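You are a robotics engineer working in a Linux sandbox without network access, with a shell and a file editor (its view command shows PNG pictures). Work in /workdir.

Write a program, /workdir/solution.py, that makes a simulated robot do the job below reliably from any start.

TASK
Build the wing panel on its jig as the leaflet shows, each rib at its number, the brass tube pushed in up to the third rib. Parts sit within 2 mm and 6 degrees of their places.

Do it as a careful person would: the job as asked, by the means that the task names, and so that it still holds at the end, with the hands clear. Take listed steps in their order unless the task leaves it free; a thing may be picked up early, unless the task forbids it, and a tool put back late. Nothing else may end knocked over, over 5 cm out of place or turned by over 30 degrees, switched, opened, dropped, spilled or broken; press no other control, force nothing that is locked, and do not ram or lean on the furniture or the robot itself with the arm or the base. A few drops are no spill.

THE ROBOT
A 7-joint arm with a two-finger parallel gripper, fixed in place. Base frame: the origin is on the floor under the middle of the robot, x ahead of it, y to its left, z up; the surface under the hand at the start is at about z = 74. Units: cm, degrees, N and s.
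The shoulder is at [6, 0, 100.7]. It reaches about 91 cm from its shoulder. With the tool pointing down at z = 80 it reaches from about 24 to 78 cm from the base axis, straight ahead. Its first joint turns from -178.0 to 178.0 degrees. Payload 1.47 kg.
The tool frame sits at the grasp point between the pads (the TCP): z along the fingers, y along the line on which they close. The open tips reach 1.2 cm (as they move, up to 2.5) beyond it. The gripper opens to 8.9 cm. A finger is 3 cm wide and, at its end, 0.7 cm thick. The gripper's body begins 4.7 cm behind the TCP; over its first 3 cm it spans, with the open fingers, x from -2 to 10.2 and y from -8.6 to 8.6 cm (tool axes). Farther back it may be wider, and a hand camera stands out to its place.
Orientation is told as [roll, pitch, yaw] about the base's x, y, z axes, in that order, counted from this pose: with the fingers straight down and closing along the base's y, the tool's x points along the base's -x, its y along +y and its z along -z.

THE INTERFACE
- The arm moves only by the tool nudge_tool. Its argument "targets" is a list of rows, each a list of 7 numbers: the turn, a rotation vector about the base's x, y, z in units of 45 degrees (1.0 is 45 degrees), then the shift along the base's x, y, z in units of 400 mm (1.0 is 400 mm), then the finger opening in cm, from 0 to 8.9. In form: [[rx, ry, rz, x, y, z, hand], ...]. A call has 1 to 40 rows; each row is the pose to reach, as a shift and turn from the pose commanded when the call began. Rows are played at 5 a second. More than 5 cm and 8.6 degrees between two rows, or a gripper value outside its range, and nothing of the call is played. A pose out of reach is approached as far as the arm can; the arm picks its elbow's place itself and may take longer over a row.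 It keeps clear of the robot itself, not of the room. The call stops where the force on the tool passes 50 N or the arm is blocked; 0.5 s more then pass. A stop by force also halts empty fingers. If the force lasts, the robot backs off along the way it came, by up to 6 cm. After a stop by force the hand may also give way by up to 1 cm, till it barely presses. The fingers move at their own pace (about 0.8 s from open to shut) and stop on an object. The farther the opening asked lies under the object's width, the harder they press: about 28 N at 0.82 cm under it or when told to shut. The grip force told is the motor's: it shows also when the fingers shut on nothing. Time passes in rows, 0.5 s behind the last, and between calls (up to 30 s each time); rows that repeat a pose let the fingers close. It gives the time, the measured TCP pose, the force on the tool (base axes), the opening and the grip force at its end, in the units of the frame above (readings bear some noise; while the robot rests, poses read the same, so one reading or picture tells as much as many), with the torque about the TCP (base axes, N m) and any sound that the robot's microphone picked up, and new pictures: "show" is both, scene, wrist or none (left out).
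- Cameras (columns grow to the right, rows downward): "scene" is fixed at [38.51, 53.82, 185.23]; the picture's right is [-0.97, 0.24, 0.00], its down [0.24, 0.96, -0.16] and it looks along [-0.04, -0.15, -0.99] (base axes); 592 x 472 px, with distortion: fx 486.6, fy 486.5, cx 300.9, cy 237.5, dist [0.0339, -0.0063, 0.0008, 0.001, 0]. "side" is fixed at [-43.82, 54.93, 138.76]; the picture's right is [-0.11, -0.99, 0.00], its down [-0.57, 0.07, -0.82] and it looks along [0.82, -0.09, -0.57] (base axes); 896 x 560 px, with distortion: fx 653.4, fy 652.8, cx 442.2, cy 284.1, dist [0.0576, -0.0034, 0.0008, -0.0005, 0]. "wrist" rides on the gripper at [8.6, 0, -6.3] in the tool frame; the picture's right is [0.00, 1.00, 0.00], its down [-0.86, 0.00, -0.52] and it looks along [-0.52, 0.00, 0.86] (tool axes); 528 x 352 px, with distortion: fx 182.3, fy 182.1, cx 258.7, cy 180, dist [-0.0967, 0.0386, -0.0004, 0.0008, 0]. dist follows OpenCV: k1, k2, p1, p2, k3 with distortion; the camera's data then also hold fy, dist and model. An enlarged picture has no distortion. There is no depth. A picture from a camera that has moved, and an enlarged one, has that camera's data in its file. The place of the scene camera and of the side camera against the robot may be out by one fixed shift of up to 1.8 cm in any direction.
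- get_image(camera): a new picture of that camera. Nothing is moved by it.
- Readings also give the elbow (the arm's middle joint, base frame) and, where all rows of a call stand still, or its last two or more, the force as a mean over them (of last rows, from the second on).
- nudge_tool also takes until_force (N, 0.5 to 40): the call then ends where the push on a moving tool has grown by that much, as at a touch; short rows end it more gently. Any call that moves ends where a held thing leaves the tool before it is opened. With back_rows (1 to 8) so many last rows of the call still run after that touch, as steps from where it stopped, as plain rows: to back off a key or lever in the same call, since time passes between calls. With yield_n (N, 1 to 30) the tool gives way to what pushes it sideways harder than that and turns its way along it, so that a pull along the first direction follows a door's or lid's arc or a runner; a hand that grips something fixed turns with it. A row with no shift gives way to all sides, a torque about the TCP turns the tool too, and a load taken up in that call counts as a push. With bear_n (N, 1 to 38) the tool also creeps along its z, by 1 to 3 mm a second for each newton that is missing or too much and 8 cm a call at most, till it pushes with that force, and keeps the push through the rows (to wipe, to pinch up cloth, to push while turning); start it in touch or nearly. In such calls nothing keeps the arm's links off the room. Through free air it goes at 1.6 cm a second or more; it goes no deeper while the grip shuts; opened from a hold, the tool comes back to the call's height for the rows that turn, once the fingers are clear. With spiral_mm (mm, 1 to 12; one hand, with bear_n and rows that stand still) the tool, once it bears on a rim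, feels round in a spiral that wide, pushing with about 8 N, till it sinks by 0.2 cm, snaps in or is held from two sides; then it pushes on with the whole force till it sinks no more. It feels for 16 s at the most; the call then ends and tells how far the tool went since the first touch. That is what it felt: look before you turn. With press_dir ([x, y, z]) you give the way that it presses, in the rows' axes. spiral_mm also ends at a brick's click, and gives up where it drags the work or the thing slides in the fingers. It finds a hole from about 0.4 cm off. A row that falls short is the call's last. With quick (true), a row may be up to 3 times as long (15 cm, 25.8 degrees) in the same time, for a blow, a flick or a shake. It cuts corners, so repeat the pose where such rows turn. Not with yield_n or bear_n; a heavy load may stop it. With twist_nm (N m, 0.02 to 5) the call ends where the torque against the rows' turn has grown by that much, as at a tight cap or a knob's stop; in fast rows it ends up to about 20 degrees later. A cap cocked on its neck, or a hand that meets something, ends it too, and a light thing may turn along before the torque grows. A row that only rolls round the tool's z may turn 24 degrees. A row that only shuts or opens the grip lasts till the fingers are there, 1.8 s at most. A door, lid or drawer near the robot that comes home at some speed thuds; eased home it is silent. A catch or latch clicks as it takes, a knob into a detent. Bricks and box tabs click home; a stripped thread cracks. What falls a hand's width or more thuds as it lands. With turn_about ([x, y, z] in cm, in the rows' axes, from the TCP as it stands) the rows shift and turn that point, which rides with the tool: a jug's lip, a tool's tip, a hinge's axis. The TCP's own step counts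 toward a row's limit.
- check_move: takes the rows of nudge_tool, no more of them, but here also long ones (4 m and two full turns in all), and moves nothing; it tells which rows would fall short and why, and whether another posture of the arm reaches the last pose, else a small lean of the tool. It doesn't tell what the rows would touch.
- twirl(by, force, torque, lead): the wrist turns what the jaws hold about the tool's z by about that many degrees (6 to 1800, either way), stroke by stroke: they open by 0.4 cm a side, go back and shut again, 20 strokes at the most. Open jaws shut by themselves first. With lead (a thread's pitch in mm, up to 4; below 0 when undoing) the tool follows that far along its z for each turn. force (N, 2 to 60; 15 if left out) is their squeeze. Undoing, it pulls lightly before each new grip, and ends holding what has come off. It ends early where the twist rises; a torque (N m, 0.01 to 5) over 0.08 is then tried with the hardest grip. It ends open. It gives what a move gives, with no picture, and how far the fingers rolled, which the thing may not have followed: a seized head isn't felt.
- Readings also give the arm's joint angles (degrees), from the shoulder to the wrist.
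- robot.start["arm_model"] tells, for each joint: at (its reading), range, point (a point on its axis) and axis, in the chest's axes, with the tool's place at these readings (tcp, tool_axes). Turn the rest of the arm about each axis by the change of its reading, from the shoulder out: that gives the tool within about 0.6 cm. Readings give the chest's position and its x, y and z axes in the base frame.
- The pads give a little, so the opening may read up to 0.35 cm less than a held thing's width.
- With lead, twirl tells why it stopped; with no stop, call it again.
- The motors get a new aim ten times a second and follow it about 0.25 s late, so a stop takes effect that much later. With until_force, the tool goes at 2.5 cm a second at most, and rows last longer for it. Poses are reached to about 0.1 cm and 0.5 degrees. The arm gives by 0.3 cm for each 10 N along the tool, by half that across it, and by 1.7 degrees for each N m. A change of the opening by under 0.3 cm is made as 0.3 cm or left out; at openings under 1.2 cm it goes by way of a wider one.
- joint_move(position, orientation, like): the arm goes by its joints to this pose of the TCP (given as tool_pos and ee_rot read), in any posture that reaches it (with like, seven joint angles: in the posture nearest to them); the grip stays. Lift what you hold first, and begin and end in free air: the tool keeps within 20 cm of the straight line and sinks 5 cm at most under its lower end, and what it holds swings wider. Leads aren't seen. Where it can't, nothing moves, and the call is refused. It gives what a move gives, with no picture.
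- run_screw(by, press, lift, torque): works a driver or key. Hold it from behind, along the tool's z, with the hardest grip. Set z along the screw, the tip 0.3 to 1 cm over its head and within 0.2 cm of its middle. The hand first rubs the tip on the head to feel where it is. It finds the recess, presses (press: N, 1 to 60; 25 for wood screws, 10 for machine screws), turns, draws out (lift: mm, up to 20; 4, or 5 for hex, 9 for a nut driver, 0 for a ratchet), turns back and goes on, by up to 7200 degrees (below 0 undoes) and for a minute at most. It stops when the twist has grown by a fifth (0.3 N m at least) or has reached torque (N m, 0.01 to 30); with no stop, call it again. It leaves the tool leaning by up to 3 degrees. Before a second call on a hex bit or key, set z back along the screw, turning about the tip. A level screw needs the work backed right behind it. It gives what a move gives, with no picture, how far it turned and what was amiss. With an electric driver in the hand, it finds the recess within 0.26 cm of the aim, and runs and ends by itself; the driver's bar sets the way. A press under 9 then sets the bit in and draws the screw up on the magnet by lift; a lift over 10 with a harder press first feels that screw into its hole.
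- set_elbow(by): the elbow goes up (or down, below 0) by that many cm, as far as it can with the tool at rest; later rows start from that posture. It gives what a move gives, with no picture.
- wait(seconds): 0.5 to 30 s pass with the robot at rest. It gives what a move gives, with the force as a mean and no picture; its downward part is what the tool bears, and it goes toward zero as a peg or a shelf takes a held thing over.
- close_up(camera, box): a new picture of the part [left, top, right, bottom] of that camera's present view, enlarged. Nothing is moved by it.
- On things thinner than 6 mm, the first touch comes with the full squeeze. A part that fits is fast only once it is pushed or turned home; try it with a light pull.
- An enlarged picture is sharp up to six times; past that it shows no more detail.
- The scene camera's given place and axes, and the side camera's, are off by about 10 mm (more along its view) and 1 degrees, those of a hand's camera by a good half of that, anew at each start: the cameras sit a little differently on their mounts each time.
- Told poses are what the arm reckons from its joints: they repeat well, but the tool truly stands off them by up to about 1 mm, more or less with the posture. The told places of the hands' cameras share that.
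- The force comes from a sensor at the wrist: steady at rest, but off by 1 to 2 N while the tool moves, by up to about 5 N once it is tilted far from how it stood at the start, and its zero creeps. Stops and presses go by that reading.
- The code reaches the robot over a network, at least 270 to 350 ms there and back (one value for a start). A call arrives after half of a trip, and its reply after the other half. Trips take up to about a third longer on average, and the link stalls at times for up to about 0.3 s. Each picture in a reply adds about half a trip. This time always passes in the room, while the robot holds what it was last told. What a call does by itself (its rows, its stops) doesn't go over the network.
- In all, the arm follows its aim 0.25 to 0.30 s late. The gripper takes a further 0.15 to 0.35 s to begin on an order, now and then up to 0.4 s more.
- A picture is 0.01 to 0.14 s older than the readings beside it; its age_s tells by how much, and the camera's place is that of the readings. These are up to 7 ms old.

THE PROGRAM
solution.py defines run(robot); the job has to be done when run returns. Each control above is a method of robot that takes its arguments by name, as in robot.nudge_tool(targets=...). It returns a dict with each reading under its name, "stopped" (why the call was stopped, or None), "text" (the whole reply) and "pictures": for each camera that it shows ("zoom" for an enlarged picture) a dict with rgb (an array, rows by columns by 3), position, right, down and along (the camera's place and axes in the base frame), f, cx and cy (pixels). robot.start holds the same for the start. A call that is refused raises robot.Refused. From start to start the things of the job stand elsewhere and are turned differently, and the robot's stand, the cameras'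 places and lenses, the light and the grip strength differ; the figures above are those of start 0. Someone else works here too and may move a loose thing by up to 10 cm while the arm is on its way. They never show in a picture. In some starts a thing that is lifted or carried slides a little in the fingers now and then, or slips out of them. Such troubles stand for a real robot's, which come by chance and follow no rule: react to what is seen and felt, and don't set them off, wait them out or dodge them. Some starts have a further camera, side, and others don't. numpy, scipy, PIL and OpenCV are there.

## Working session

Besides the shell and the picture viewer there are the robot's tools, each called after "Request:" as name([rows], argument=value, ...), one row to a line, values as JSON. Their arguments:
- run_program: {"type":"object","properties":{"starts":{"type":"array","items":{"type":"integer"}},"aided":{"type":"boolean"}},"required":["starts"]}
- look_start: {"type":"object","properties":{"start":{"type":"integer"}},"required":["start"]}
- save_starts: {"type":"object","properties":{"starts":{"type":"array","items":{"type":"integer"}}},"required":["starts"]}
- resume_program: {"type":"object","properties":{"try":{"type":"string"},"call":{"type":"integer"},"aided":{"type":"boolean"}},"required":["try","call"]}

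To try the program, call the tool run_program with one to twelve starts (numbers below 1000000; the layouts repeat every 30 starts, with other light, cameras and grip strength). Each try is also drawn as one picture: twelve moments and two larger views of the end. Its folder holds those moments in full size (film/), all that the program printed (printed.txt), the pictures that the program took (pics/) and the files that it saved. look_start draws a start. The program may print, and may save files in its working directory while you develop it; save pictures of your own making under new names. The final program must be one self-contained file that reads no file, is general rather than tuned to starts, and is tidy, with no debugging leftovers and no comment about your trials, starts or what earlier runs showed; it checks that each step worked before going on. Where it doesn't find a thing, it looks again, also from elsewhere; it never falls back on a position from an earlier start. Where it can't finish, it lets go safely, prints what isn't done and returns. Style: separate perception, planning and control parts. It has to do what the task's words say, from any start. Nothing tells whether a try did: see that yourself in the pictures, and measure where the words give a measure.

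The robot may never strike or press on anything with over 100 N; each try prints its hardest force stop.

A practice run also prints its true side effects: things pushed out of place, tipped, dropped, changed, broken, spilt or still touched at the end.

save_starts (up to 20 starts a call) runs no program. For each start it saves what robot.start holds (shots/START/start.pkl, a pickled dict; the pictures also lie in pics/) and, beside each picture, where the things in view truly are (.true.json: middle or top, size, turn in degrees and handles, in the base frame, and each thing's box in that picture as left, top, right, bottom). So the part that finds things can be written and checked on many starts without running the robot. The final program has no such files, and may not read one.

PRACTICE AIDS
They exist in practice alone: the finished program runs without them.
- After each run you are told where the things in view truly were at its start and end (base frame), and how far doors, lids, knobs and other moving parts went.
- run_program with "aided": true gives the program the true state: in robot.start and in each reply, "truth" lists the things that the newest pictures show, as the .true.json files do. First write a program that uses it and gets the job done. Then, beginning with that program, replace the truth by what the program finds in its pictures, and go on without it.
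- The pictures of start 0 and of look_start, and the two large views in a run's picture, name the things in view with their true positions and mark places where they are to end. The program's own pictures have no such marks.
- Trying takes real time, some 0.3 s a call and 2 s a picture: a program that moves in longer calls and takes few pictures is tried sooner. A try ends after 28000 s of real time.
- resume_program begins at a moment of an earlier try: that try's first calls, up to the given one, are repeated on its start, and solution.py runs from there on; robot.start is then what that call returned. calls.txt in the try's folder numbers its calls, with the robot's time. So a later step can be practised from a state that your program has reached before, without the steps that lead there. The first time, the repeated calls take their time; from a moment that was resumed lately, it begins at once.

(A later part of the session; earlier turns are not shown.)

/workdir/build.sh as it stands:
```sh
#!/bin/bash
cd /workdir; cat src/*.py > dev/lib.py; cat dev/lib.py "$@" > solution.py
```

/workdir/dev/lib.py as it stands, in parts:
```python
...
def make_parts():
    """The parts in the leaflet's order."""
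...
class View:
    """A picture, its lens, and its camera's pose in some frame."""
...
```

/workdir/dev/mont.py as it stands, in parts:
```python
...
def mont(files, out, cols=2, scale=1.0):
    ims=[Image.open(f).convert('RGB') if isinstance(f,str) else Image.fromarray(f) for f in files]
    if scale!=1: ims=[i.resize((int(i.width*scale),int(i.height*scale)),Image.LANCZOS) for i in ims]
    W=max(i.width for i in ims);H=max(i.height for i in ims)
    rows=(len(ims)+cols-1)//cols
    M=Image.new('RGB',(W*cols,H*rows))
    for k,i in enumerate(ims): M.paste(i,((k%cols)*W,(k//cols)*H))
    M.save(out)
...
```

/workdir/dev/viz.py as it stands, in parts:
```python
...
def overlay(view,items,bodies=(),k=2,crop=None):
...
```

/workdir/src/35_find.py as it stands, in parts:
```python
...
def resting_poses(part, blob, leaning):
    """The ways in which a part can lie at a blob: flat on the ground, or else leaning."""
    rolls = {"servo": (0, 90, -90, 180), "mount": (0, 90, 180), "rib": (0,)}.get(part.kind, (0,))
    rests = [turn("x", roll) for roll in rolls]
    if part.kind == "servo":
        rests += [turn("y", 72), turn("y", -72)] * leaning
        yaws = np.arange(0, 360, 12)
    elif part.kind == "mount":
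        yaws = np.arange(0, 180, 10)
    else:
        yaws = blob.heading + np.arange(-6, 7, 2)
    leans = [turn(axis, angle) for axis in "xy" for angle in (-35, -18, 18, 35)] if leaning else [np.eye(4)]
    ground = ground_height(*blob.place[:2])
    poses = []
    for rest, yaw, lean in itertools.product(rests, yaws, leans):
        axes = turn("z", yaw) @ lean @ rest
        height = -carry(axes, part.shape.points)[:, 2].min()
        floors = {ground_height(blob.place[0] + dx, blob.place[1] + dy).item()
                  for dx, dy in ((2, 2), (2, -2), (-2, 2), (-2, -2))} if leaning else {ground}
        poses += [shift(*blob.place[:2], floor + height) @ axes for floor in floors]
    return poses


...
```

```bash
cd /workdir && cat src/50_plan.py src/60_control.py src/70_job.py
```

```text
# ======================================================================================
# Planning
# ======================================================================================

UP = np.array([0.0, 0.0, 1.0])
SAFE_HEIGHT = 6.6       # what travels stays over this


def hand(heading, lean=0.0):
    """The tool pointing down with its camera toward `heading`; a lean swings the tips that way."""
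    return turn("z", heading) @ turn("x", 180) @ turn("y", lean)


def split_heading(tool):
    """A tool's heading, and the least tilt that takes the upright tool to it."""
    tilt = Rotation.align_vectors([tool[:3, 2]], [-UP])[0]
    return bearing(tilt.inv().apply(tool[:3, 0])), tilt.as_rotvec(degrees=True)


def lowest(bodies):
    return min(carry(frame, shape.corners if shape in (PALM, CAMERA_BODY) else shape.points)[:, 2].min()
               for shape, frame in bodies)


def raised(tool, height):
    return shift(z=height) @ tool


@dataclass
class Grasp:
    grip: np.ndarray        # the tool's pose in the part's frame
    width: float
    cost: float = 0.0
    opening: float = 0.0    # on the way down
    escape: np.ndarray = None   # a level shift that frees the part before it is lifted


def pinch(tips, axes, width, cost=0.0):
    return Grasp(shift(*tips) @ axes @ shift(z=-finger_reach(width)), width, cost)


def seating_grasps(part):
    """The grasps with which a part can be put in its place."""
    if part.kind == "rib":
        return [pinch((0, y, 0.3 + 1.55 * np.sin(np.radians(lean))), hand(90, lean), RIB_THICKNESS, lean / 20 + abs(y - 2.7) / 4)
                for lean in range(0, 45, 5) for y in (2.7, 3.4, 2.2, 4.5)]
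    if part.kind == "tube":
        return [pinch((-6.2, 0, -0.35), hand(180), 0.6)]
    if part.kind == "mount":
        return [pinch((x, 0, z), hand(heading), 2.0, abs(x) + abs(z + 0.1))
                for heading in (180, 0) for x in (0, 0.35, -0.35) for z in (-0.1, 0.15)]
    if part.kind == "servo":
        return [pinch((x, 0, 0.2), hand(heading), 1.2, abs(x)) for heading in (180, 0) for x in (0, 0.35, -0.35)]
    side = part.shape.most[1] * 2
    return [pinch((x, 0, -side / 2 - depth), hand(heading), side, abs(x) / 8 + (heading == 0) * 0.1 + 0.2 - depth)
            for heading in (180, 0) for x in (0, RIB_PITCH, -RIB_PITCH) for depth in (0.15, 0.0)]


def nearest_twin(part, frame):
    """Of the poses that look alike for this part, the one most like its seat's."""
    if part.kind in ("rib", "servo"):
        return frame
    rolls = {"mount": (0,), "tube": range(0, 360, 15)}.get(part.kind, range(0, 360, 90))
    twins = [frame @ turn("z", yaw) @ turn("x", roll) for yaw in (0, 180) for roll in rolls]
    return min(twins, key=lambda twin: gap(twin, part.seat)[1])


def seat_error(part, frame):
    """How far a pose is from the part's seat: the largest shift of its middle or ends, and the angle."""
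    frame = nearest_twin(part, frame)
    middle = (part.shape.least + part.shape.most) / 2
    half = (part.shape.most - part.shape.least) / 2
    marks = middle + np.outer((-1, 0, 1), half * (half == half.max()))
    return np.linalg.norm(carry(frame, marks) - carry(part.seat, marks), axis=1).max(), gap(frame, part.seat)[1]


class Planner:
    """Chooses views, grasps and ways, from the arm's build and from what stands on the table."""

    def __init__(self, model, shoulder, parts):
        points, axes = np.array(model["point"]), np.array(model["axis"])
        self.span = np.linalg.norm(points[3] - points[1]) + np.linalg.norm(points[5] - points[3])
        offset = np.array(model["tcp"]) - points[5]
        self.hand_length = abs(offset @ axes[6])
        self.wrist_offset = np.linalg.norm(np.cross(offset, axes[6]))
        self.shoulder, self.parts = shoulder, parts

    def twist(self, tool):
        """The tool's heading against the direction in which the arm points."""
        return wrap(split_heading(tool)[0] - bearing(tool[:3, 3] - self.shoulder))

    def reaches(self, tool):
        flange = carry(tool, (0, 0, -self.hand_length))
        inward = self.shoulder - flange
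        wrist = flange + self.wrist_offset * unit(inward - (inward @ tool[:3, 2]) * tool[:3, 2])
        stretch = np.linalg.norm(wrist - self.shoulder)
        return 20 < stretch < self.span - 1.3 and abs(self.twist(tool)) < 160

    def aloft(self, tool, opening, load=None):
        """The pose raised, if need be, to where the hand and its load pass over everything."""
        bodies = gripper_bodies(tool, opening) + ([(load[0], tool @ load[1])] if load else [])
        return raised(tool, max(0.0, SAFE_HEIGHT - lowest(bodies)))

    def way(self, start, twist, goal, opening, load=None):
        """Poses from `start`, where the wrist has the given twist, over everything to above the goal."""
        ends = [self.aloft(tool, opening, load) for tool in (start, goal)]
        twists = (twist, self.twist(goal))
        headings = [bearing(tool[:3, 3] - self.shoulder) + angle for tool, angle in zip(ends, twists)]
        headings = [near + wrap(split_heading(tool)[0] - near) for tool, near in zip(ends, headings)]
        tilts = [split_heading(tool)[1] for tool in ends]
        count = 2 + int(max(gap(*ends)[0] / 8, abs(headings[1] - headings[0]) / 15))
        for bow in (0, -4, 4, -8, -14):
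            poses = []
            for share in np.linspace(0, 1, count):
                place = ends[0][:3, 3] * (1 - share) + ends[1][:3, 3] * share + (0, bow * np.sin(np.pi * share), 0)
                tilt = motion(np.r_[0, 0, 0, tilts[0] * (1 - share) + tilts[1] * share])
                tool = shift(*place) @ tilt @ hand(headings[0] * (1 - share) + headings[1] * share)
                poses.append(self.aloft(tool, opening, load))
            if all(clearance(gripper_bodies(tool, opening), [(KEEP_OUT, np.eye(4))]) > 0.3 for tool in poses[1:-1]):
                break
        return poses

    def viewpoint(self, mount, target, headings, distance, leans=(0,)):
        """A free pose from which the camera looks at the target, for the first heading that has one."""
        for heading, lean, extra in itertools.product(headings, (*leans, 15, 30), (0, 4)):
            axes = hand(heading, lean)
            tool = self.aloft(shift(*(target - carry(axes @ mount, (0, 0, distance + extra)))) @ axes, 8.9)
            if self.reaches(tool) and clearance(gripper_bodies(tool, 4), [(KEEP_OUT, np.eye(4))]) > 0.5:
                return tool
        return None

    def room(self, part, tool, opening):
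        """The gap that the gripper keeps to everything but the part, on its way straight down."""
        others = surroundings(self.parts, part)
        return min(clearance(gripper_bodies(raised(tool, height), opening), others, 0.5) for height in (0, 0.7, 1.5, 3))

    def widest_opening(self, part, tool, width, spare):
        """The opening that leaves most room on both sides of the fingers, and that room."""
        options = [(min(extra / 2, self.room(part, tool, width + extra)), width + extra) for extra in spare]
        room, opening = max(options)
        return opening, room

    def escape(self, part, grasp):
        """A level shift after which the part can be lifted straight up, or None."""
        loose = [(other.shape, other.pose) for other in self.parts if other is not part and other.pose is not None]
        solid = loose + FURNITURE[:2]

        def free(offset, heights, bodies, least):
            return all(clearance([(part.shape, raised(shift(*offset) @ part.pose, height))], bodies) > least
                       for height in heights)

        if part.kind not in ("mount", "servo") or free(np.zeros(3), np.arange(0.5, 3, 0.4), loose, 0.05):
            return np.zeros(3)
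        for length, heading in itertools.product(np.arange(1, 8, 0.75), range(0, 360, 15)):
            offset = turn("z", heading)[:3, 0] * length
            if free(offset, np.arange(0, 3, 0.4), solid, 0.25) and all(
                    free(offset * share, (0,), solid, 0.0)
                    and self.room(part, shift(*offset * share) @ part.pose @ grasp.grip, grasp.width) > 0.1
                    for share in np.linspace(0, 1, 2 + int(length * 2))[1:]):
                return offset
        return None

    def best_grasp(self, part, grasps, goal=None):
        """The best of the grasps that is free where the part lies and, if given, at its goal."""
        best, best_cost = None, np.inf
        for grasp in sorted(grasps, key=lambda grasp: grasp.cost):
            tools = [frame @ grasp.grip for frame in (part.pose, goal) if frame is not None]
            if grasp.cost >= best_cost or tools[0][2, 2] > -0.5:
                continue
            if not all(self.reaches(tool) and self.reaches(raised(tool, 6)) for tool in tools):
                continue
            grasp.opening, room = self.widest_opening(part, tools[0], grasp.width, (1.3, 0.9, 0.6, 0.4))
            if goal is not None:
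                room = min(room, self.widest_opening(part, tools[1], grasp.width, (0.5,))[1] + 0.1)
            cost = grasp.cost + 6 * max(0.0, 0.3 - room)
            if room > 0.08 and cost < best_cost:
                grasp.escape = self.escape(part, grasp)
                if grasp.escape is not None:
                    best, best_cost = grasp, cost
        return best


# ======================================================================================
# Control
# ======================================================================================

class Arm:
    """Moves the tool through poses given in the board's frame."""

    def __init__(self, robot):
        self.robot = robot
        self.board = np.eye(4)                  # the board's pose in the base frame
        self._read(robot.start)
        self.home = pose(self._measured[:3, 3], Rotation.from_matrix(
            np.transpose(np.dot(robot.start["arm_model"]["tool_axes"], robot.start["chest axes"]))).as_matrix())
        self._aim = self.home
        self.opening = self.width

    def _read(self, reply):
        axes = Rotation.from_euler("xyz", reply["ee_rot"], degrees=True).as_matrix() @ np.diag([-1.0, 1.0, -1.0])
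        self._measured = pose(reply["tool_pos"], axes)
        self._force = np.array(reply.get("mean force", reply["wrist_force"]), float)
        self.width = reply["grip_width"]
        self.wrist_angle = reply["joint angles"][-1]

    @property
    def tool(self):
        return inverse(self.board) @ self._measured

    @property
    def aim(self):
        return inverse(self.board) @ self._aim

    @property
    def force(self):
        return self._force @ self.board[:3, :3]

    def _play(self, goals, **options):
        """Plays one row for each pose. Tells whether they ran to their end."""
        rows = []
        for goal in goals:
            spin = Rotation.from_matrix(goal[:3, :3] @ self._aim[:3, :3].T).as_rotvec(degrees=True)
            rows.append([float(value) for value in (*spin / 45, *(goal[:3, 3] - self._aim[:3, 3]) / 40, self.opening)])
        reply = self.robot.nudge_tool(targets=rows, **options)
        self._read(reply)
        short = any(key.startswith("out of reach") for key in reply)
        if short or reply["stopped"] or "stopped" in reply["text"]:
            self._aim = self._measured
            if short:
                raise Trouble("the arm does not reach there")
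            if "left the tool" in reply["text"]:
                raise Trouble("it slipped out of the fingers")
            return False
        self._aim = goals[-1]
        return True

    def follow(self, poses, stride=4.0, guard=None, rest=1):
        """Goes through the poses in rows of `stride` cm. With a guard it stops at a touch of that
        force and returns False."""
        goals, last = [], self._aim
        for goal in poses:
            goal = self.board @ goal
            distance, angle = gap(last, goal)
            count = int(np.ceil(max(distance / stride, angle / min(8.0, 4 * stride), 0.01)))
            goals += [blend(last, goal, (k + 1) / count) for k in range(count)]
            last = goal
        goals += [last] * rest
        while goals:
            count = next((k for k, goal in enumerate(goals[:40]) if gap(self._aim, goal)[1] > 165), 40)
            if not self._play(goals[:count], **({"until_force": guard} if guard else {})):
                if guard:
                    return False
                raise Trouble("the arm was stopped on its way")
            goals = goals[count:]
        return True

    def settle(self, goal, stride=2.0):
        """Goes to a pose in free air, and takes out what is left of the error."""
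        self.follow([goal], stride)
        for _ in range(2):
            distance, angle = gap(self.tool, goal)
            if distance < 0.07 and angle < 0.2:
                break
            self._aim = self._measured
            self.follow([goal], stride)

    def set_fingers(self, opening):
        self.opening = float(np.clip(opening, 0, 8.9))
        self._play([self._aim] * 3)
        for _ in range(3):
            before = self.width
            if abs(self.width - self.opening) < 0.1:
                break
            self._play([self._aim] * 2)
            if abs(self.width - before) < 0.06:
                break


# ======================================================================================
# The job
# ======================================================================================

LOOSE_REGION = (8.0, 58.0, -18.5, 22.0)
GOOD_MATCH = 0.45

# How far a part may have shifted in the fingers, in its own axes.
PLAY_IN_FINGERS = {"rib": (0.04, 0.3, 0.25, 3, 0.3, 0.3), "spar": (0.25, 0.04, 0.15, 0.3, 1.5, 0.3),
                   "stringer": (0.25, 0.04, 0.15, 0.3, 1.5, 0.3), "tube": (0.2, 0.04, 0.15, 0, 2, 0.3),
                   "mount": (0.25, 0.04, 0.2, 0.5, 5, 0.5), "servo": (0.25, 0.04, 0.2, 0.5, 5, 0.5)}


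class Job:
    def __init__(self, robot):
        self.robot = robot
        self.arm = Arm(robot)
        self.eye = Eye(robot, self.arm)
        self.parts = make_parts()
        model = robot.start["arm_model"]
        self.base_shoulder = np.array(robot.start["chest position"]) + model["point"][1]
        self.planner = Planner(model, self.base_shoulder, self.parts)
        self.held = None        # the part in the fingers
        self.hold = None        # its pose in the tool's frame

    # ---------------------------------------------------------------- moving about

    def set_board(self, board):
        self.arm.board = board
        self.planner.shoulder = carry(inverse(board), self.base_shoulder)

    def travel(self, goal):
        """Goes up, across and down to above the goal, or to the goal if that is high enough."""
        arm = self.arm
        twist = wrap(self.planner.twist(arm.aim) + arm.wrist_angle) - arm.wrist_angle
        load = (self.held.shape, self.hold) if self.held else None
        poses = self.planner.way(arm.aim, twist, goal, min(arm.width, 2.0), load)
        if poses[0][2, 3] > arm.aim[2, 3] + 0.3:
            arm.follow(poses[:1], 1.5, rest=0)
        arm.follow(poses, 3.0 if load else 4.5)

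    def look_from(self, target, headings, distance, leans=(0,)):
        tool = self.planner.viewpoint(self.eye.mount, np.array(target, float), headings, distance, leans)
        if tool is not None:
            self.travel(tool)
        return tool is not None

    # ---------------------------------------------------------------- finding the jig

    def sight_jig(self):
        """Brings the camera over the jig and corrects the board's pose by what it sees."""
        views = [View(picture) for picture in self.robot.start["pictures"].values()]
        for distance in (30, 38, 34):
            self.set_board(find_board(views))
            self.look_from((0, 4, JIG_TOP), (90,), distance)
            view = self.eye.wide()
            fit = find_jig(view, np.eye(4))
            if fit.match > GOOD_MATCH:
                self.set_board(self.arm.board @ shift(*fit.pose[:3, 3]) @ turn("z", bearing(fit.pose[:3, 0])))
                return
            view.camera = view.told
            views = [view, View(self.robot.get_image(camera="scene")["pictures"]["scene"])]
        raise Trouble("the jig was not found")

    def calibrate(self):
        """Finds the board's exact pose and how the camera sits on the hand."""
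        arm = self.arm
        arm.set_fingers(0)
        sightings = []
        for x, heading, lean in ((0, 180, 0), (6, 135, 0), (0, 90, 15), (-6, 45, 0), (0, 0, 0), (0, 90, 0)):
            if self.look_from((x, 6.5, JIG_TOP), (heading,), 21, (lean,)):
                view = self.eye.wide()
                fit = find_jig(view, np.eye(4))
                if fit.match > GOOD_MATCH:
                    sightings.append((view, fit.pose))
        if len(sightings) < 4:
            raise Trouble("the jig was not seen clearly enough")
        above = shift(0, 7, JIG_TOP + finger_reach(0) + 2) @ hand(90)
        self.travel(above)
        arm.follow([above], 0.5, guard=4)
        if arm.follow([raised(above, -4)], 0.12, guard=3):
            raise Trouble("the jig's top was not felt")
        level = arm.tool[2, 3] - finger_reach(0) - JIG_TOP
        self.eye.mount, correction = calibrate(sightings, self.eye.mount, level)
        self.set_board(arm.board @ correction)

    def register(self, views):
        """Moves views taken from one pose so that the jig in them lies at its place. Returns
        the jig's pose as the arm's readings have it."""
        bodies = [(part.shape, part.pose) for part in self.parts if part.pose is not None]
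        if self.held:
            bodies.append((self.held.shape, views[0].tool @ self.hold))
        fit = fit_shape(views, JIG, np.eye(4), (0.08, 0.08, 0.03, 0.04, 0.04, 0.15), bodies)
        return fit.pose if fit.match > 0.4 else np.eye(4)

    # ---------------------------------------------------------------- finding the parts

    def of_kind(self, *kinds):
        return [part for part in self.parts if part.kind in kinds]

    def survey_ribs(self):
        sightings = {}
        for stands in np.reshape(STANDS, (-1, 2)):
            middle = stands.mean()
            if self.look_from((middle, 6, 1.8), (0, 20) if middle < 0 else (180, 160), 19, (-10,)):
                view = self.eye.close([(x, y, z) for x in stands for y in (-3, 15) for z in (0.6, 3)], 0.5)
                sightings.update({x: [view] for x in stands})
        for rib, frame in name_ribs(sightings, self.of_kind("rib")).items():
            rib.pose = frame

    def survey_rods(self):
        self.look_from((0, -11, RACK_TOP), (90,), 21, (20,))
        wide = self.eye.wide()
        ends = [self.eye.close([(x * side, y, 1.5) for x in (11, 19.5) for y in (-16, -5)], 0.5) for side in (-1, 1)]
        for kind, guess in reversed(scan_rack(wide)):
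            part = next((part for part in self.of_kind(kind) if part.pose is None), None)
            if part:
                fit = fit_shape(ends, part.shape, guess, (0.4, 0.15, 0.04, 0, 0.1, 0.7), FURNITURE)
                if fit.match > 0.35:
                    part.pose = fit.pose

    def survey_tube(self):
        tube, = self.of_kind("tube")
        guess = shift(-32, -11, 1.4)
        self.look_from(guess[:3, 3], (90, 45), 17)
        view = self.eye.close(carry(guess, tube.shape.corners), 1.5)
        fit = fit_shape([view], tube.shape, guess, (0.6, 0.1, 0.04, 0, 0.2, 0.5), FURNITURE)
        if fit.match > GOOD_MATCH:
            tube.pose = fit.pose

    def examine(self, blob, parts):
        """Looks at a blob from two sides and gives its pose to the part that it turns out to be."""
        views = []
        for headings in ((90, 135, 45, 180), (180, 0, 215)):
            if self.look_from(blob.place, headings, 17):
                views.append(self.eye.close(blob.place, max(3.6, blob.length / 2 + 1)))
        for leaning, part in itertools.product((False, True), parts):
            bodies = surroundings(self.parts, part)
            fit = best_pose(views, part.shape, resting_poses(part, blob, leaning), bodies, 1.8)
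            if fit.match > (0.5 if leaning else 0.58):
                part.pose = nearest_twin(part, fit.pose)
                return

    def search_loose(self):
        """Looks for the mount and the servo."""
        x0, x1, y0, y1 = LOOSE_REGION
        for target, headings in (((24, 0, 0), (90,)), ((43, 0, 0), (90,)), ((22, -6, 0), (180,)), ((44, 0, 0), (10,))):
            missing = [part for part in self.of_kind("mount", "servo") if part.pose is None]
            if not missing or not self.look_from(target, headings, 32, (20,)):
                continue
            view = self.eye.close([(target[0] + dx, y, 0) for dx in (-14, 14) for y in (y0, y1)])
            for blob in sorted(foreign_blobs(view, surroundings(self.parts), LOOSE_REGION), key=lambda blob: -blob.area):
                likely = [part for part in missing if part.pose is None and (part.kind == "servo") == (blob.blue > 0.2)]
                if likely and blob.length < 9:
                    self.examine(blob, likely)

    def survey(self):
        self.survey_rods()
        self.survey_tube()
        self.survey_ribs()
        self.search_loose()

    # ---------------------------------------------------------------- handling

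    def views_of(self, part, frame):
        """Enlarged pictures of a part at or under the fingers."""
        points = carry(frame, part.shape.points[::5])
        if part.kind in ("mount", "servo"):
            return [self.eye.close(points)]
        ahead = carry(inverse(self.arm.tool), points)[:, 0]
        groups = [points[ahead > 1.5], points[ahead < 1.5] if part.kind != "rib" else points[ahead < 0]]
        return [self.eye.close(group, 0.5) for group in groups if len(group)]

    def pick(self, part, grasp):
        arm = self.arm
        tool = part.pose @ grasp.grip
        self.travel(tool)
        arm.set_fingers(max(grasp.opening, 2.5))
        spread = (0.15, 0.15, 0.04, 0.2, 0.2, 0.3) if part.kind not in ("mount", "servo") else (0.2, 0.2, 0.1, 2, 2, 3)
        fit = fit_shape(self.views_of(part, part.pose), part.shape, part.pose, spread, surroundings(self.parts, part))
        if fit.match < 0.35:
            part.pose = None
            raise Trouble("it is no longer where it was")
        part.pose = fit.pose
        tool = part.pose @ grasp.grip
        arm.set_fingers(grasp.opening)
        arm.settle(raised(tool, 3.2))
        if not arm.follow([tool], 0.4, guard=4):
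            raise Trouble("the fingers met something")
        arm.set_fingers(0)
        if abs(arm.width - grasp.width) > 0.2:
            arm.set_fingers(grasp.opening)
            raise Trouble("the fingers missed it")
        self.held, self.hold = part, inverse(arm.tool) @ part.pose
        self.hold[1, 3] = inverse(grasp.grip)[1, 3]
        part.pose = None
        if grasp.escape.any():
            arm.follow([shift(*grasp.escape) @ arm.aim], 0.3)
        arm.follow([raised(arm.aim, 1.2)], 0.4, rest=0)

    def measure_hold(self):
        """Measures how the held part sits in the fingers. Returns the jig's pose from the same spot."""
        part = self.held
        views = self.views_of(part, self.arm.tool @ self.hold)
        tool = views[0].tool
        fit = fit_shape(views, part.shape, tool @ self.hold, PLAY_IN_FINGERS[part.kind])
        if fit.match < 0.3:
            raise Trouble("it was not seen in the fingers")
        self.hold = inverse(tool) @ fit.pose
        return self.register([self.eye.wide()])

    def let_go(self):
        arm, part = self.arm, self.held
        opening, _ = self.planner.widest_opening(part, arm.tool, arm.width, (1.0, 0.7, 0.45))
        part.pose, self.held = arm.tool @ self.hold, None
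        arm.set_fingers(opening)

    def lower_into_seat(self, part):
        arm = self.arm
        self.travel(part.seat @ inverse(self.hold))
        jig = self.measure_hold()
        goal = jig @ part.seat @ inverse(self.hold)
        start = {"rib": 1.1, "mount": 2.2, "servo": 1.8}.get(part.kind, 1.9 if part.name == "rear stringer" else 1.2)
        arm.settle(raised(goal, start))
        arm.follow([raised(goal, -0.6)], 0.15, guard=6)
        return arm.tool[2, 3] - goal[2, 3]

    def insert_tube(self, part):
        arm = self.arm
        before = shift(x=station(0) - station(2) - 0.6)
        goal = before @ part.seat @ inverse(self.hold)
        self.travel(goal)
        arm.settle(goal)
        jig = self.measure_hold()
        goal = jig @ part.seat @ inverse(self.hold)
        arm.settle(before @ goal)
        arm.follow([shift(x=-1.2) @ goal], 0.15, guard=4)
        return goal[0, 3] - arm.tool[0, 3]

    def inspect(self, part):
        """Measures a placed part against the jig."""
        x, y, z = part.seat[:3, 3]
        spots = {"rib": [((x, y + 3, z + 1), (115,))], "tube": [((-14, y, z), (90,))],
                 "mount": [((x, y, z), (100,))], "servo": [((x, y, z), (100,))]}
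        views = []
        for target, headings in spots.get(part.kind, [((side * 12, y, z), (90,)) for side in (-1, 1)]):
            self.look_from(target, headings, 17)
            wide = self.eye.wide()
            points = carry(part.seat, part.shape.points)
            close = self.eye.close(points[np.linalg.norm(points - target, axis=1) < 11])
            close.camera = inverse(self.register([wide])) @ close.camera
            views.append(close)
        fit = fit_shape(views, part.shape, part.seat, (0.15, 0.15, 0.15, 1, 0.5, 0.5), surroundings(self.parts, part))
        part.pose = fit.pose
        return fit

    def install(self, part):
        grasp = self.planner.best_grasp(part, seating_grasps(part), part.seat)
        if grasp is None:
            raise Trouble("no grasp")
        self.pick(part, grasp)
        left = self.insert_tube(part) if part.kind == "tube" else self.lower_into_seat(part)
        self.let_go()
        fit = self.inspect(part)
        print(part.name, "left", round(left, 2), np.round(seat_error(part, fit.pose), 2), round(fit.match, 2))
```

```bash
cd /workdir && cat dev/hook.py dev/e1.py dev/viz.py dev/mont.py tr.py; cat runs/008_start4/debug.txt | cut -c1-220
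```

```text
# ---------------- development harness (not part of the final program)
import pickle as _pk, os as _os, sys as _sys, time as _time
np.set_printoptions(suppress=True, linewidth=220, precision=2)
class Spy:
    def __init__(s, robot, n=0):
        s._r = robot; s.start = robot.start; s.Refused = robot.Refused; s.n = n; s.clock = 0; s.last = None
    def __getattr__(s, name):
        f = getattr(s._r, name)
        def call(**kw):
            r = f(**kw); s.n += 1; s.last = r; s.clock = r.get('clock', s.clock)
            for l in r['text'].split('\n'):
                if ('stopped' in l and 'as much as was asked' not in l) or 'sound' in l or 'heard' in l or 'reach' in l: dbg('  !!', l[:160])
            return r
        return call
_log = open('debug.txt', 'w'); _spy = None; _fits = []
def dbg(*a): print(f'[{_spy.n if _spy else 0}]', *a, file=_log, flush=True)
def _pv(v):
    if not hasattr(v, 'vid'):
        _pv.k = getattr(_pv, 'k', 0) + 1; v.vid = _pv.k
        _os.makedirs('views', exist_ok=True); np.save(f'views/{v.vid}.npy', v.image.astype(np.uint8))
    d = {k: x for k, x in v.__dict__.items() if k not in ('image', 'screens')}
    d['screens'] = [(_sn(s), f) for s, f in v.screens]
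    return d
_names = {}
def _sn(s):
    for k, x in globals().items():
        if x is s: return k
    return _names.get(id(s), '?')
_fit0 = fit_shape
def fit_shape(views, shape, guess, spread, bodies=(), search=True):
    f = _fit0(views, shape, guess, spread, bodies, search); who = _sys._getframe(1).f_code.co_name
    if who not in ('find_jig', 'name_ribs', 'best_pose', '<listcomp>'):
        _fits.append(dict(who=who, views=[_pv(v) for v in views], shape=_sn(shape), guess=guess, spread=spread, bodies=[(_sn(s), x) for s, x in bodies], pose=f.pose))
        dbg(f'  fit#{len(_fits)-1}', who, _sn(shape), 'd', step_of(inverse(guess) @ f.pose), 'm', round(f.match, 2), f.count)
    return f
_bp0 = best_pose
def best_pose(views, shape, guesses, bodies, reach):
    t = _time.process_time(); f = _bp0(views, shape, guesses, bodies, reach)
    _fits.append(dict(who='best', views=[_pv(v) for v in views], shape=_sn(shape), guess=f.pose, guesses=guesses, spread=None, bodies=[(_sn(s), x) for s, x in bodies], pose=f.pose))
    dbg(f'  fit#{len(_fits)-1} best', _sn(shape), step_of(f.pose), 'm', round(f.match, 2), f.count, 't', round(_time.process_time() - t, 1)); return f
_fb0 = foreign_blobs
def foreign_blobs(view, bodies, region):
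    b = _fb0(view, bodies, region)
    _fits.append(dict(who='blobs', views=[_pv(view)], region=region, bodies=[(_sn(s), x) for s, x in bodies]))
    dbg(f'  fit#{len(_fits)-1} blobs', *[f'{x.place} L{x.length:.1f} A{x.area:.1f} b{x.blue:.1f};' for x in b]); return b
_fo0 = Arm.follow
def _follow(s, poses, stride=4.0, guard=None, rest=1, **kw):
    r = _fo0(s, poses, stride, guard, rest, **kw)
    if guard or np.abs(s.force).max() > 2.5: dbg('  move', 'ok' if r else 'TOUCH', 'at', s.tool[:3, 3], 'togo', poses[-1][:3, 3] - s.tool[:3, 3], 'f', s.force.round(1), 'w', s.width)
    return r
Arm.follow = _follow
_se0 = Arm.settle
def _settle(s, goal, *a, **k):
    n = _spy.n; _se0(s, goal, *a, **k); dbg('  settle', _spy.n - n, step_of(inverse(goal) @ s.tool))
Arm.settle = _settle
def checkpoint(job, tag):
    a = job.arm
    _pk.dump(dict(n=_spy.n, start=job.robot.start, board=a.board, aim=a._aim, opening=a.opening, mount=job.eye.mount, last=_spy.last,
                  poses=[p.pose for p in job.parts], held=job.parts.index(job.held) if job.held else None, hold=job.hold), open(f'cp_{tag}.pkl', 'wb'))
    dbg('CHECKPOINT', tag, 'clock', _spy.clock); _pk.dump(_fits, open('fits.pkl', 'wb'))
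def make_job(robot, cp=None):
    global _spy
    _spy = Spy(robot)
    if cp:
        d = _pk.load(open('/workdir/runs/' + cp + '.pkl', 'rb')); now = robot.start; _spy.start = d['start']; _spy.n = d['n']
    job = Job(_spy)
    for p in job.parts: _names.setdefault(id(p.shape), p.name)
    if cp:
        job.set_board(d['board']); job.arm._aim = d['aim']; job.arm.opening = d['opening']; job.eye.mount = d['mount']
        job.arm._read(now if 'tool_pos' in now else robot.wait(seconds=0.5)); _spy.n += 'tool_pos' not in now
        for p, x in zip(job.parts, d['poses']): p.pose = x
        if d['held'] is not None: job.held, job.hold = job.parts[d['held']], d['hold']
    return job
def show_state(job):
    dbg('board', step_of(job.arm.board), 'mount', step_of(inverse(job.eye.told_mount) @ job.eye.mount))
    for p in job.parts: dbg('   ', p.name, None if p.pose is None else step_of(p.pose))
def run(robot):
    job = make_job(robot)
    try:
        job.sight_jig(); job.calibrate(); checkpoint(job, 'cal')
        job.survey(); show_state(job); checkpoint(job, 'survey')
        for k, part in enumerate(job.parts):
            dbg('==', part.name)
            try: job.install(part)
            except Trouble as t:
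                print(part.name, 'TROUBLE', t); dbg('TROUBLE', t); break
            checkpoint(job, str(k))
    finally:
        checkpoint(job, 'end')
import sys,pickle,time; sys.path.insert(0,'/workdir/dev')
from lib import *
from mont import mont
np.set_printoptions(suppress=True,linewidth=200,precision=3)
def overlay(view,items,bodies=(),k=2,crop=None):
    im=cv2.resize(view.image.astype(np.uint8),None,fx=k,fy=k,interpolation=cv2.INTER_CUBIC);allp=[]
    for n,(shape,frame) in enumerate(items):
        s=EdgeScan(view,shape,frame,[b for b in bodies if b[0] is not shape],np.zeros(6))
        if not s.count: continue
        m,w=s.marks(np.zeros(s.count),.7);good=w*np.exp(-.5*(m/.9)**2)>.4
        for p,g in zip(s.pixels,good): cv2.circle(im,tuple(np.rint(((p+.5)*k-.5)*16).astype(int)),10,(0,255,0) if g else (255,0,255),-1,cv2.LINE_AA,4)
        allp.append(s.pixels)
    if crop and allp:
        c=((np.vstack(allp).min(0)+np.vstack(allp).max(0))/2*k).astype(int);w,h=crop
        x=int(np.clip(c[0]-w//2,0,max(0,im.shape[1]-w)));y=int(np.clip(c[1]-h//2,0,max(0,im.shape[0]-h)));im=im[y:y+h,x:x+w]
    return im
import sys
from PIL import Image
def mont(files, out, cols=2, scale=1.0):
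    ims=[Image.open(f).convert('RGB') if isinstance(f,str) else Image.fromarray(f) for f in files]
    if scale!=1: ims=[i.resize((int(i.width*scale),int(i.height*scale)),Image.LANCZOS) for i in ims]
    W=max(i.width for i in ims);H=max(i.height for i in ims)
    rows=(len(ims)+cols-1)//cols
    M=Image.new('RGB',(W*cols,H*rows))
    for k,i in enumerate(ims): M.paste(i,((k%cols)*W,(k//cols)*H))
    M.save(out)
if __name__=='__main__':
    mont(sys.argv[3:], 'v/m.png', int(sys.argv[1]), float(sys.argv[2]))
import json,sys,numpy as np,glob
def things(s):
    out={}
    for c in ['scene','side','wrist']:
        try: t=json.load(open(f'shots/{s}/pics/000_{c}.true.json'))['things']
        except FileNotFoundError: continue
        for x in t: out[(x['name'],tuple(x['centre']))]=x
    return list(out.values())
def board(T):
    b=[t for t in T if t['name']=='wing board']
    if b: return np.array(b[0]['centre'][:2]),b[0]['yaw'],b[0]['centre'][2]-1.5
    t=[t for t in T if t['name']=='joiner tube'][0]
    a=np.radians(t['yaw']);R=np.array([[np.cos(a),-np.sin(a)],[np.sin(a),np.cos(a)]])
    return np.array(t['centre'][:2])-R@[-32,-11],t['yaw'],t['centre'][2]-2.9
if __name__=='__main__':
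  for s in sys.argv[1:]:
    T=things(s)
    c,yaw,z=board(T)
    a=np.radians(yaw);R=np.array([[np.cos(a),-np.sin(a)],[np.sin(a),np.cos(a)]])
    print('start',s,'board',c.round(1),yaw,round(z,1),'shoulder in board',(R.T@(np.array([6,0])-c)).round(1))
    L=[]
    for t in T:
        p=R.T@(np.array(t['centre'][:2])-c)
        if t['name']=='panel rib': L.append(f"{t['size'][1]}@({p[0]:.1f},{p[1]:.1f},{(t['yaw']-yaw)%360:.0f})")
        elif t['name'] in('servo mount','aileron servo'):
            print('   ',t['name'],p.round(1),round(t['centre'][2]-z,1),(t['yaw']-yaw)%360,t['tilt'])
    print('   ',' '.join(L))
[17]   move ok at [0.02 7.02 6.11] togo [-0.02 -0.02 -0.01] f [0.  0.1 0.1] w 0.0
[18]   move TOUCH at [-0.02  6.99  3.2 ] togo [ 0.02  0.01 -1.1 ] f [-0.1  0.3  0.5] w 0.0
[18] CHECKPOINT cal clock 46.5
[23]   fit#0 survey_rods rear stringer d [-0.01 -0.02 -0.01  0.    0.    0.01] m 0.71 490
[23]   fit#1 survey_rods rear stringer d [ 0.09  0.01 -0.   -0.    0.01 -0.01] m 0.74 483
[23]   fit#2 survey_rods lower spar d [ 0.04 -0.04 -0.04  0.    0.01 -0.05] m 0.88 465
[23]   fit#3 survey_rods lower spar d [ 0.04  0.31 -0.04  0.    0.03 -0.05] m 0.86 457
[25]   fit#4 survey_tube joiner tube d [-0.09 -0.02 -0.01 -0.    0.01  0.01] m 0.84 174
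[34]   fit#5 blobs [ 15.1  -14.14   0.7 ] L2.1 A1.1 b0.0; [ 32.   -10.01   0.7 ] L3.3 A8.3 b0.6; [42.24 -5.27  0.7 ] L3.9 A8.4 b0.0; [26.9  20.33 -0.8 ] L2.4 A3.2 b0.0;
[38] CHECKPOINT end clock 87.3
```

```bash
cd /workdir && sed -i 's/    ground = ground_height(\*blob.place\[:2\])$/    ground = ground_height(*blob.place[:2]).item()/' src/35_find.py && grep -n "ground = ground_height" src/35_find.py && ./build.sh dev/hook.py dev/e1.py && python3 tr.py 4
```

```text
176:    ground = ground_height(*blob.place[:2]).item()
start 4 board [22.6 45.3] -45.0 74.0 shoulder in board [ 20.3 -43.7]
    servo mount [43.  -5.1] 2.0 176.0 0
    aileron servo [31.8 -9.6] 2.9 195.0 0
    17.1@(30.6,6.0,0) 16.3@(-30.7,5.5,0) 15.6@(-41.1,5.2,0) 14.8@(41.1,4.8,0) 14.1@(-25.5,4.4,0) 13.4@(35.9,4.1,0) 12.6@(-36.0,3.7,0) 11.8@(25.5,3.4,0)
```

Request:
run_program(starts=[4])

```text
start 4: the program crashed; ended at 325 s after 136 calls; force stops 0; side effects: none; picture: runs/009_start4/film.png
truly, at the start (base frame, cm): panel rib middle [48.5, 27.8, 77.3], turned -45.0 degrees; panel rib middle [4.8, 70.9, 77.3], turned -45.0 degrees; panel rib middle [-2.8, 78.0, 77.3], turned -45.0 degrees; panel rib middle [55.1, 19.6, 77.3], turned -45.0 degrees; panel rib middle [7.7, 66.4, 77.3], turned -45.0 degrees; panel rib middle [50.9, 22.8, 77.3], turned -45.0 degrees; panel rib middle [-0.2, 73.3, 77.3], turned -45.0 degrees; panel rib middle [43.0, 29.6, 77.3], turned -45.0 degrees; spruce spar middle [11.9, 34.5, 77.0], turned -45.0 degrees; spruce spar middle [14.1, 36.7, 77.0], turned -45.0 degrees; carbon stringer middle [16.3, 38.9, 76.9], turned -45.0 degrees; carbon stringer middle [18.4, 41.1, 76.9], turned -45.0 degrees; servo mount middle [49.4, 11.2,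 76.0], turned 131.0 degrees; aileron servo middle [38.3, 16.0, 76.9], turned 150.0 degrees; joiner tube middle [-7.8, 60.1, 76.9], turned -45.0 degrees; wing jig middle [27.2, 49.9, 77.1], turned -45.0 degrees
truly, at the end (base frame, cm): panel rib middle [16.5, 61.5, 79.3], turned -45.0 degrees; panel rib middle [19.5, 58.0, 79.3], turned -45.0 degrees; panel rib middle [-2.8, 78.0, 77.3], turned -45.0 degrees; panel rib middle [55.1, 19.6, 77.3], turned -45.0 degrees; panel rib middle [7.7, 66.4, 77.3], turned -45.0 degrees; panel rib middle [50.9, 22.8, 77.3], turned -45.0 degrees; panel rib middle [-0.2, 73.3, 77.3], turned -45.0 degrees; panel rib middle [43.0, 29.6, 77.3], turned -45.0 degrees; spruce spar middle [11.9, 34.5, 77.0], turned -45.0 degrees; spruce spar middle [24.9, 47.6, 78.4], turned -45.0 degrees; carbon stringer middle [16.3, 38.9, 76.9], turned -45.0 degrees; carbon stringer middle [18.4, 41.1, 76.9], turned -45.0 degrees; servo mount middle [49.4, 11.2, 76.0], turned 131.0 degrees; aileron servo middle [38.3, 16.0, 76.9], turned 150.0 degrees; joiner tube middle [-7.8, 60.1, 76.9], turned -45.0 degrees; wing jig middle [27.2, 49.9, 77.1], turned -45.0 degrees
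lower spar left -0.16 [0.19 1.01] 0.69
rib W1 left -0.12 [0.22 1.17] 0.85
rib W2 left -0.12 [0.17 0.95] 0.82
Traceback (most recent call last):
  File "solution.py", line 1405, in run
    try: job.install(part)
         ~~~~~~~~~~~^^^^^^
  File "solution.py", line 1311, in install
    grasp = self.planner.best_grasp(part, seating_grasps(part), part.seat)
  File "solution.py", line 949, in best_grasp
    room = min(room, self.widest_opening(part, tools[1], grasp.width, (0.5,))[1] + 0.1)
                                               ~~~~~^^^
IndexError: list index out of range
```

```bash
cd /workdir && cut -c1-200 runs/009_start4/debug.txt
```

```text
[17]   move ok at [0.01 7.01 6.15] togo [-0.01 -0.01 -0.05] f [0.1 0.1 0. ] w 0.0
[18]   move TOUCH at [-0.01  7.03  3.23] togo [ 0.01 -0.03 -1.13] f [0.  0.1 0.5] w 0.0
[18] CHECKPOINT cal clock 46.9
[23]   fit#0 survey_rods rear stringer d [-0.01 -0.01 -0.03  0.    0.01  0.02] m 0.69 474
[23]   fit#1 survey_rods rear stringer d [-0.01 -0.07 -0.03 -0.    0.01  0.01] m 0.76 468
[23]   fit#2 survey_rods lower spar d [-0.01 -0.02 -0.02 -0.    0.01 -0.03] m 0.87 474
[23]   fit#3 survey_rods lower spar d [-0.    0.28 -0.02  0.    0.02 -0.04] m 0.86 468
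[25]   fit#4 survey_tube joiner tube d [-0.08 -0.01 -0.01 -0.    0.    0.  ] m 0.83 174
[34]   fit#5 blobs [ 15.4  -12.53   0.7 ] L2.4 A1.5 b0.0; [ 32.   -10.05   0.7 ] L3.3 A8.3 b0.6; [42.24 -5.27  0.7 ] L3.9 A8.3 b0.0; [26.99 20.26 -0.8 ] L2.2 A3.4 b0.0;
[38]   fit#6 best servo mount [ 43.01  -5.22   0.64  -0.13  -0.62 176.12] m 0.66 1144 t 2.8
[42]   fit#7 best servo [  31.85   -9.66    1.47   -2.29   -4.99 -166.35] m 0.46 794 t 2.7
[42]   fit#8 best servo [  31.85   -9.68    1.44    0.06   -4.95 -165.84] m 0.44 789 t 11.8
[44]   fit#9 blobs [ 15.83 -12.6    0.7 ] L2.4 A1.1 b0.0; [31.39 -9.98  0.7 ] L3.9 A7.9 b0.4; [45.55 -7.72 -0.8 ] L3.0 A1.0 b0.0; [45.38 -3.59 -0.8 ] L2.1 A0.7 b0.0; [45.38 13.8  -0.8 ] L2.2 A0.7 b0.0
[48]   fit#10 best servo [  31.81   -9.57    1.5    -0.39    0.37 -165.61] m 0.47 847 t 2.8
[48]   fit#11 best servo [ 32.15  -9.45   1.81 -14.21  89.08   6.67] m 0.3 648 t 12.3
[50]   fit#12 blobs [ 31.5  -10.01   0.7 ] L2.4 A3.4 b0.6; [27.04 20.16 -0.8 ] L2.3 A2.7 b0.0;
[54]   fit#13 best servo [  31.8    -9.57    1.47   -0.41    0.31 -165.52] m 0.46 845 t 3.0
[54]   fit#14 best servo [  31.82   -9.64    1.5     0.31   -5.39 -165.59] m 0.43 799 t 12.0
[57]   fit#15 blobs [31.2  -9.96  0.7 ] L4.2 A6.9 b0.6; [45.81 -6.93 -0.8 ] L2.7 A1.7 b0.0; [27.39 20.01 -0.8 ] L2.6 A3.6 b0.0;
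[61]   fit#16 best servo [  31.8    -9.58    1.46   -0.36    0.46 -165.62] m 0.47 835 t 2.7
[61]   fit#17 best servo [  31.8    -9.58    1.46   -0.3     0.46 -165.63] m 0.47 834 t 11.4
[61] board [ 22.54  45.25  75.48   0.     0.   -44.86] mount [ 0.23 -0.46  0.51  0.43 -0.19  0.38]
[61]     lower spar [ -0.01 -12.12   1.48  -0.     0.01  -0.03]
[61]     rib W1 [30.77  1.98  0.59 -0.28 -0.05 -0.04]
[61]     rib W2 [-30.78   1.97   0.61  -0.19   0.04  -0.06]
[61]     rib W3 None
[61]     rib W4 [41.17  1.95  0.61 -0.25 -0.07 -0.  ]
[61]     rib W5 [-25.55   1.98   0.62  -0.14  -0.12  -0.11]
[61]     rib W6 [35.99  1.95  0.61 -0.19 -0.08  0.06]
[61]     rib W7 None
[61]     rib W8 [25.56  1.99  0.6  -0.17 -0.01  0.13]
[61]     servo mount [43.01 -5.22  0.64  0.4  -0.08 -3.88]
[61]     servo None
[61]     rear stringer [-0.01 -5.91  1.42  0.    0.01  0.02]
[61]     front stringer [-0.01 -9.02  1.42 -0.    0.01  0.01]
[61]     upper spar [ -0.   -15.22   1.48   0.     0.02  -0.04]
[61]     joiner tube [-32.08 -11.01   1.39  -0.     0.     0.  ]
[61] CHECKPOINT survey clock 188.4
[61] == lower spar
[65]   fit#18 pick lower spar d [ 0.05  0.06  0.02 -0.    0.03  0.04] m 0.96 356
[68]   settle 2 [-0.04 -0.02 -0.03  0.1  -0.14  0.05]
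[69]   move ok at [  0.06 -12.07   3.63] togo [-0.02  0.01 -0.05] f [-0.4 -0.2 -0.1] w 1.87
[76]   fit#19 measure_hold lower spar d [ 0.01  0.01 -0.11  0.   -0.45  0.12] m 0.78 307
[77]   fit#20 register JIG d [ 0.03  0.02  0.03  0.01  0.   -0.02] m 0.81 724
[79]   settle 2 [ 0.04  0.02 -0.01  0.01  0.09 -0.05]
[80]   move TOUCH at [0.05 3.38 5.02] togo [-0.   -0.07 -0.44] f [-0.3  0.   0.5] w 0.61
[85]   fit#21 register JIG d [-0.01  0.02  0.01 -0.    0.01  0.02] m 0.8 845
[88]   fit#22 register JIG d [ 0.01 -0.05  0.01  0.   -0.01 -0.03] m 0.8 798
[88]   fit#23 inspect lower spar d [-0.14 -0.09 -0.06  1.01 -0.01  0.05] m 0.69 699
[88] CHECKPOINT 0 clock 244.8
[88] == rib W1
[92]   fit#24 pick rib W1 d [-0.01 -0.06  0.03  0.03 -0.02  0.11] m 0.86 374
[96]   settle 3 [-0.01  0.08 -0.05  0.17  0.05 -0.39]
[97]   move ok at [30.74  4.57  3.47] togo [ 0.02  0.06 -0.05] f [-0.  -0.1 -0.2] w 1.6
[104]   fit#25 measure_hold rib W1 d [ 0.    0.13 -0.16  0.75  0.39  0.46] m 0.89 219
[105]   fit#26 register JIG d [-0.02 -0.   -0.   -0.    0.    0.02] m 0.82 745
[108]   settle 3 [-0.08 -0.    0.    0.22 -0.09 -0.11]
[109]   move TOUCH at [-15.78   5.88   5.45] togo [ 0.   -0.05 -0.48] f [0.  1.1 0.6] w 0.27
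[114]   fit#27 register JIG d [ 0.01  0.01  0.02 -0.01 -0.01  0.06] m 0.8 929
[114]   fit#28 inspect rib W1 d [-0.06  0.06  0.1   0.49  1.06  0.05] m 0.85 302
[114] CHECKPOINT 1 clock 287.6
[114] == rib W2
[118]   fit#29 pick rib W2 d [ 0.12  0.01  0.    0.02 -0.1   0.1 ] m 0.84 371
[120]   settle 1 [-0.   -0.04 -0.02  0.07  0.07 -0.02]
[121]   move ok at [-30.69   4.69   3.39] togo [0.03 0.   0.03] f [ 0.1 -0.2 -0.1] w 1.6
[128]   fit#30 measure_hold rib W2 d [-0.    0.13 -0.1   0.2   0.25  0.05] m 0.88 207
[129]   fit#31 register JIG d [-0.01 -0.02  0.   -0.01 -0.    0.04] m 0.81 849
[130]   settle 1 [ 0.03 -0.   -0.    0.19  0.04 -0.05]
[131]   move TOUCH at [-11.26   5.9    5.39] togo [-0.01 -0.05 -0.48] f [0.2 1.1 0.5] w 0.27
[136]   fit#32 register JIG d [-0.03  0.01  0.02 -0.01 -0.01  0.03] m 0.81 950
[136]   fit#33 inspect rib W2 d [-0.03  0.04  0.06  0.5   0.79  0.15] m 0.82 277
[136] CHECKPOINT 2 clock 323.2
[136] == rib W3
[136] CHECKPOINT end clock 323.2
```

View /workdir/runs/009_start4/film.png

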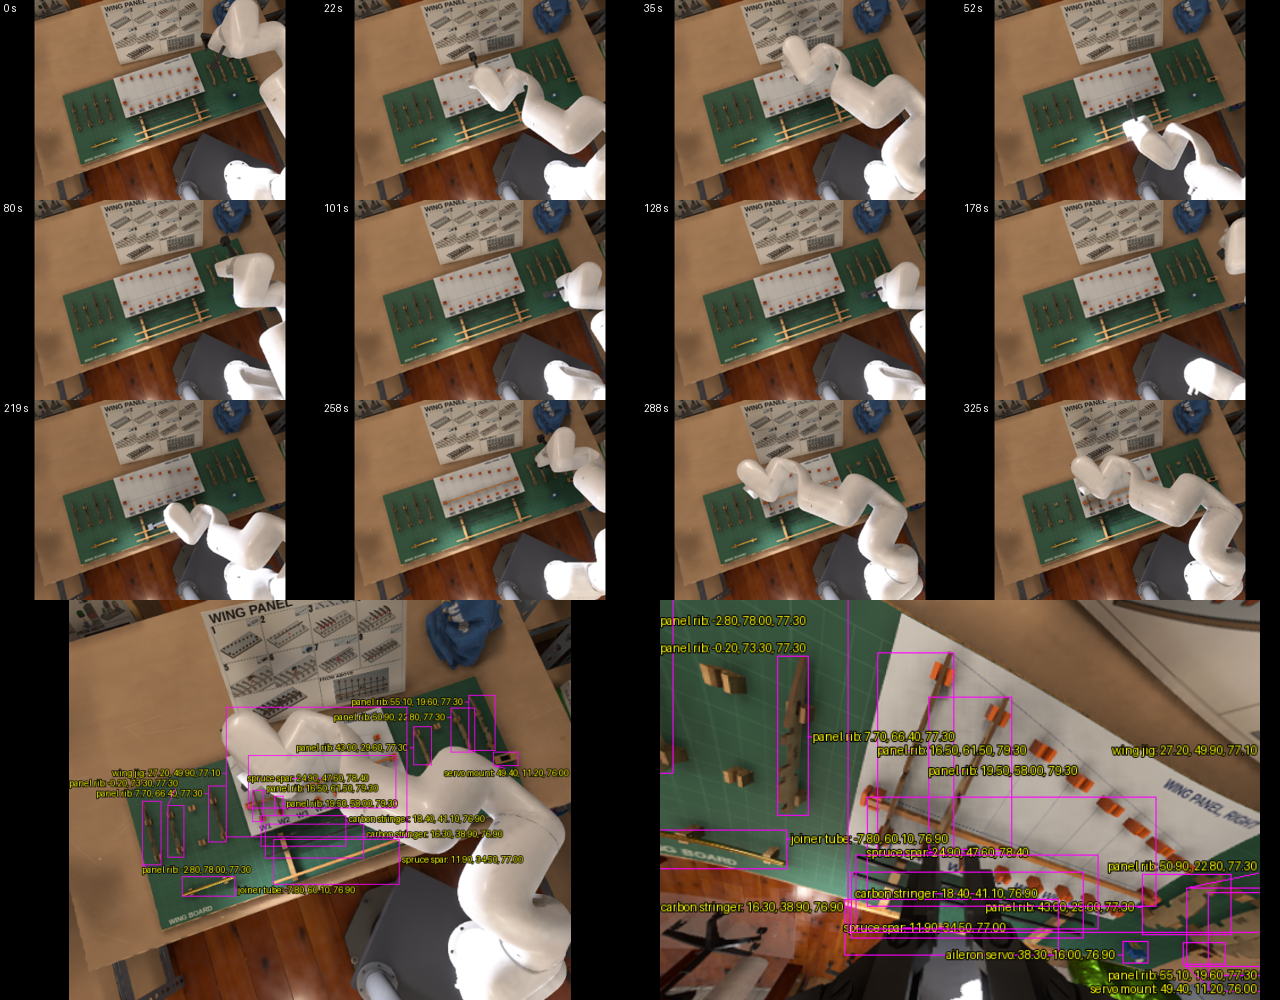

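```bash
cd /workdir && cat > dev/fv.py <<'EOF'
# usage: fv.py RUN fit# [fit# ...]   -> v/m.png
import sys; sys.path.insert(0,'/workdir/dev')
from viz import *
import lib
PARTS=make_parts()
def shp(n):
    if hasattr(lib,n): return getattr(lib,n)
    return next(p.shape for p in PARTS if p.name==n)
def load(run):
    import glob
    d=glob.glob(f'/workdir/runs/{run}*')[0]
    F=pickle.load(open(d+'/fits.pkl','rb'))
    def V(x):
        v=View.__new__(View); v.__dict__.update(x); v.image=np.load(f"{d}/views/{x['vid']}.npy").astype(np.float32)
        v.screens=[(shp(s),f) for s,f in x['screens']]; return v
    def get(k):
        f=dict(F[k]); f['views']=[V(x) for x in f['views']]; f['bodies']=[(shp(s),x) for s,x in f['bodies'] if s!='?']
        if 'shape' in f: f['name']=f['shape']; f['shape']=shp(f['shape'])
        return f
    return get
if __name__=='__main__':
    import os
    get=load(sys.argv[1]); ims=[]; k=float(os.environ.get('K',1.5)); crop=eval(os.environ.get('CROP','None'))
    for n in sys.argv[2:]:
        f=get(int(n))
        for v in f['views']:
            if 'shape' in f and not os.environ.get('RAW'): ims.append(overlay(v,[(f['shape'],f['pose'])],f['bodies'],k,crop))
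            else: ims.append(cv2.resize(v.image.astype(np.uint8),None,fx=k,fy=k,interpolation=cv2.INTER_CUBIC))
    mont(ims,'/workdir/v/m.png',int(os.environ.get('COLS',2)))
EOF
K=2.5 CROP="(640,560)" python3 dev/fv.py 009 16 6
```

```text
(no output)
```

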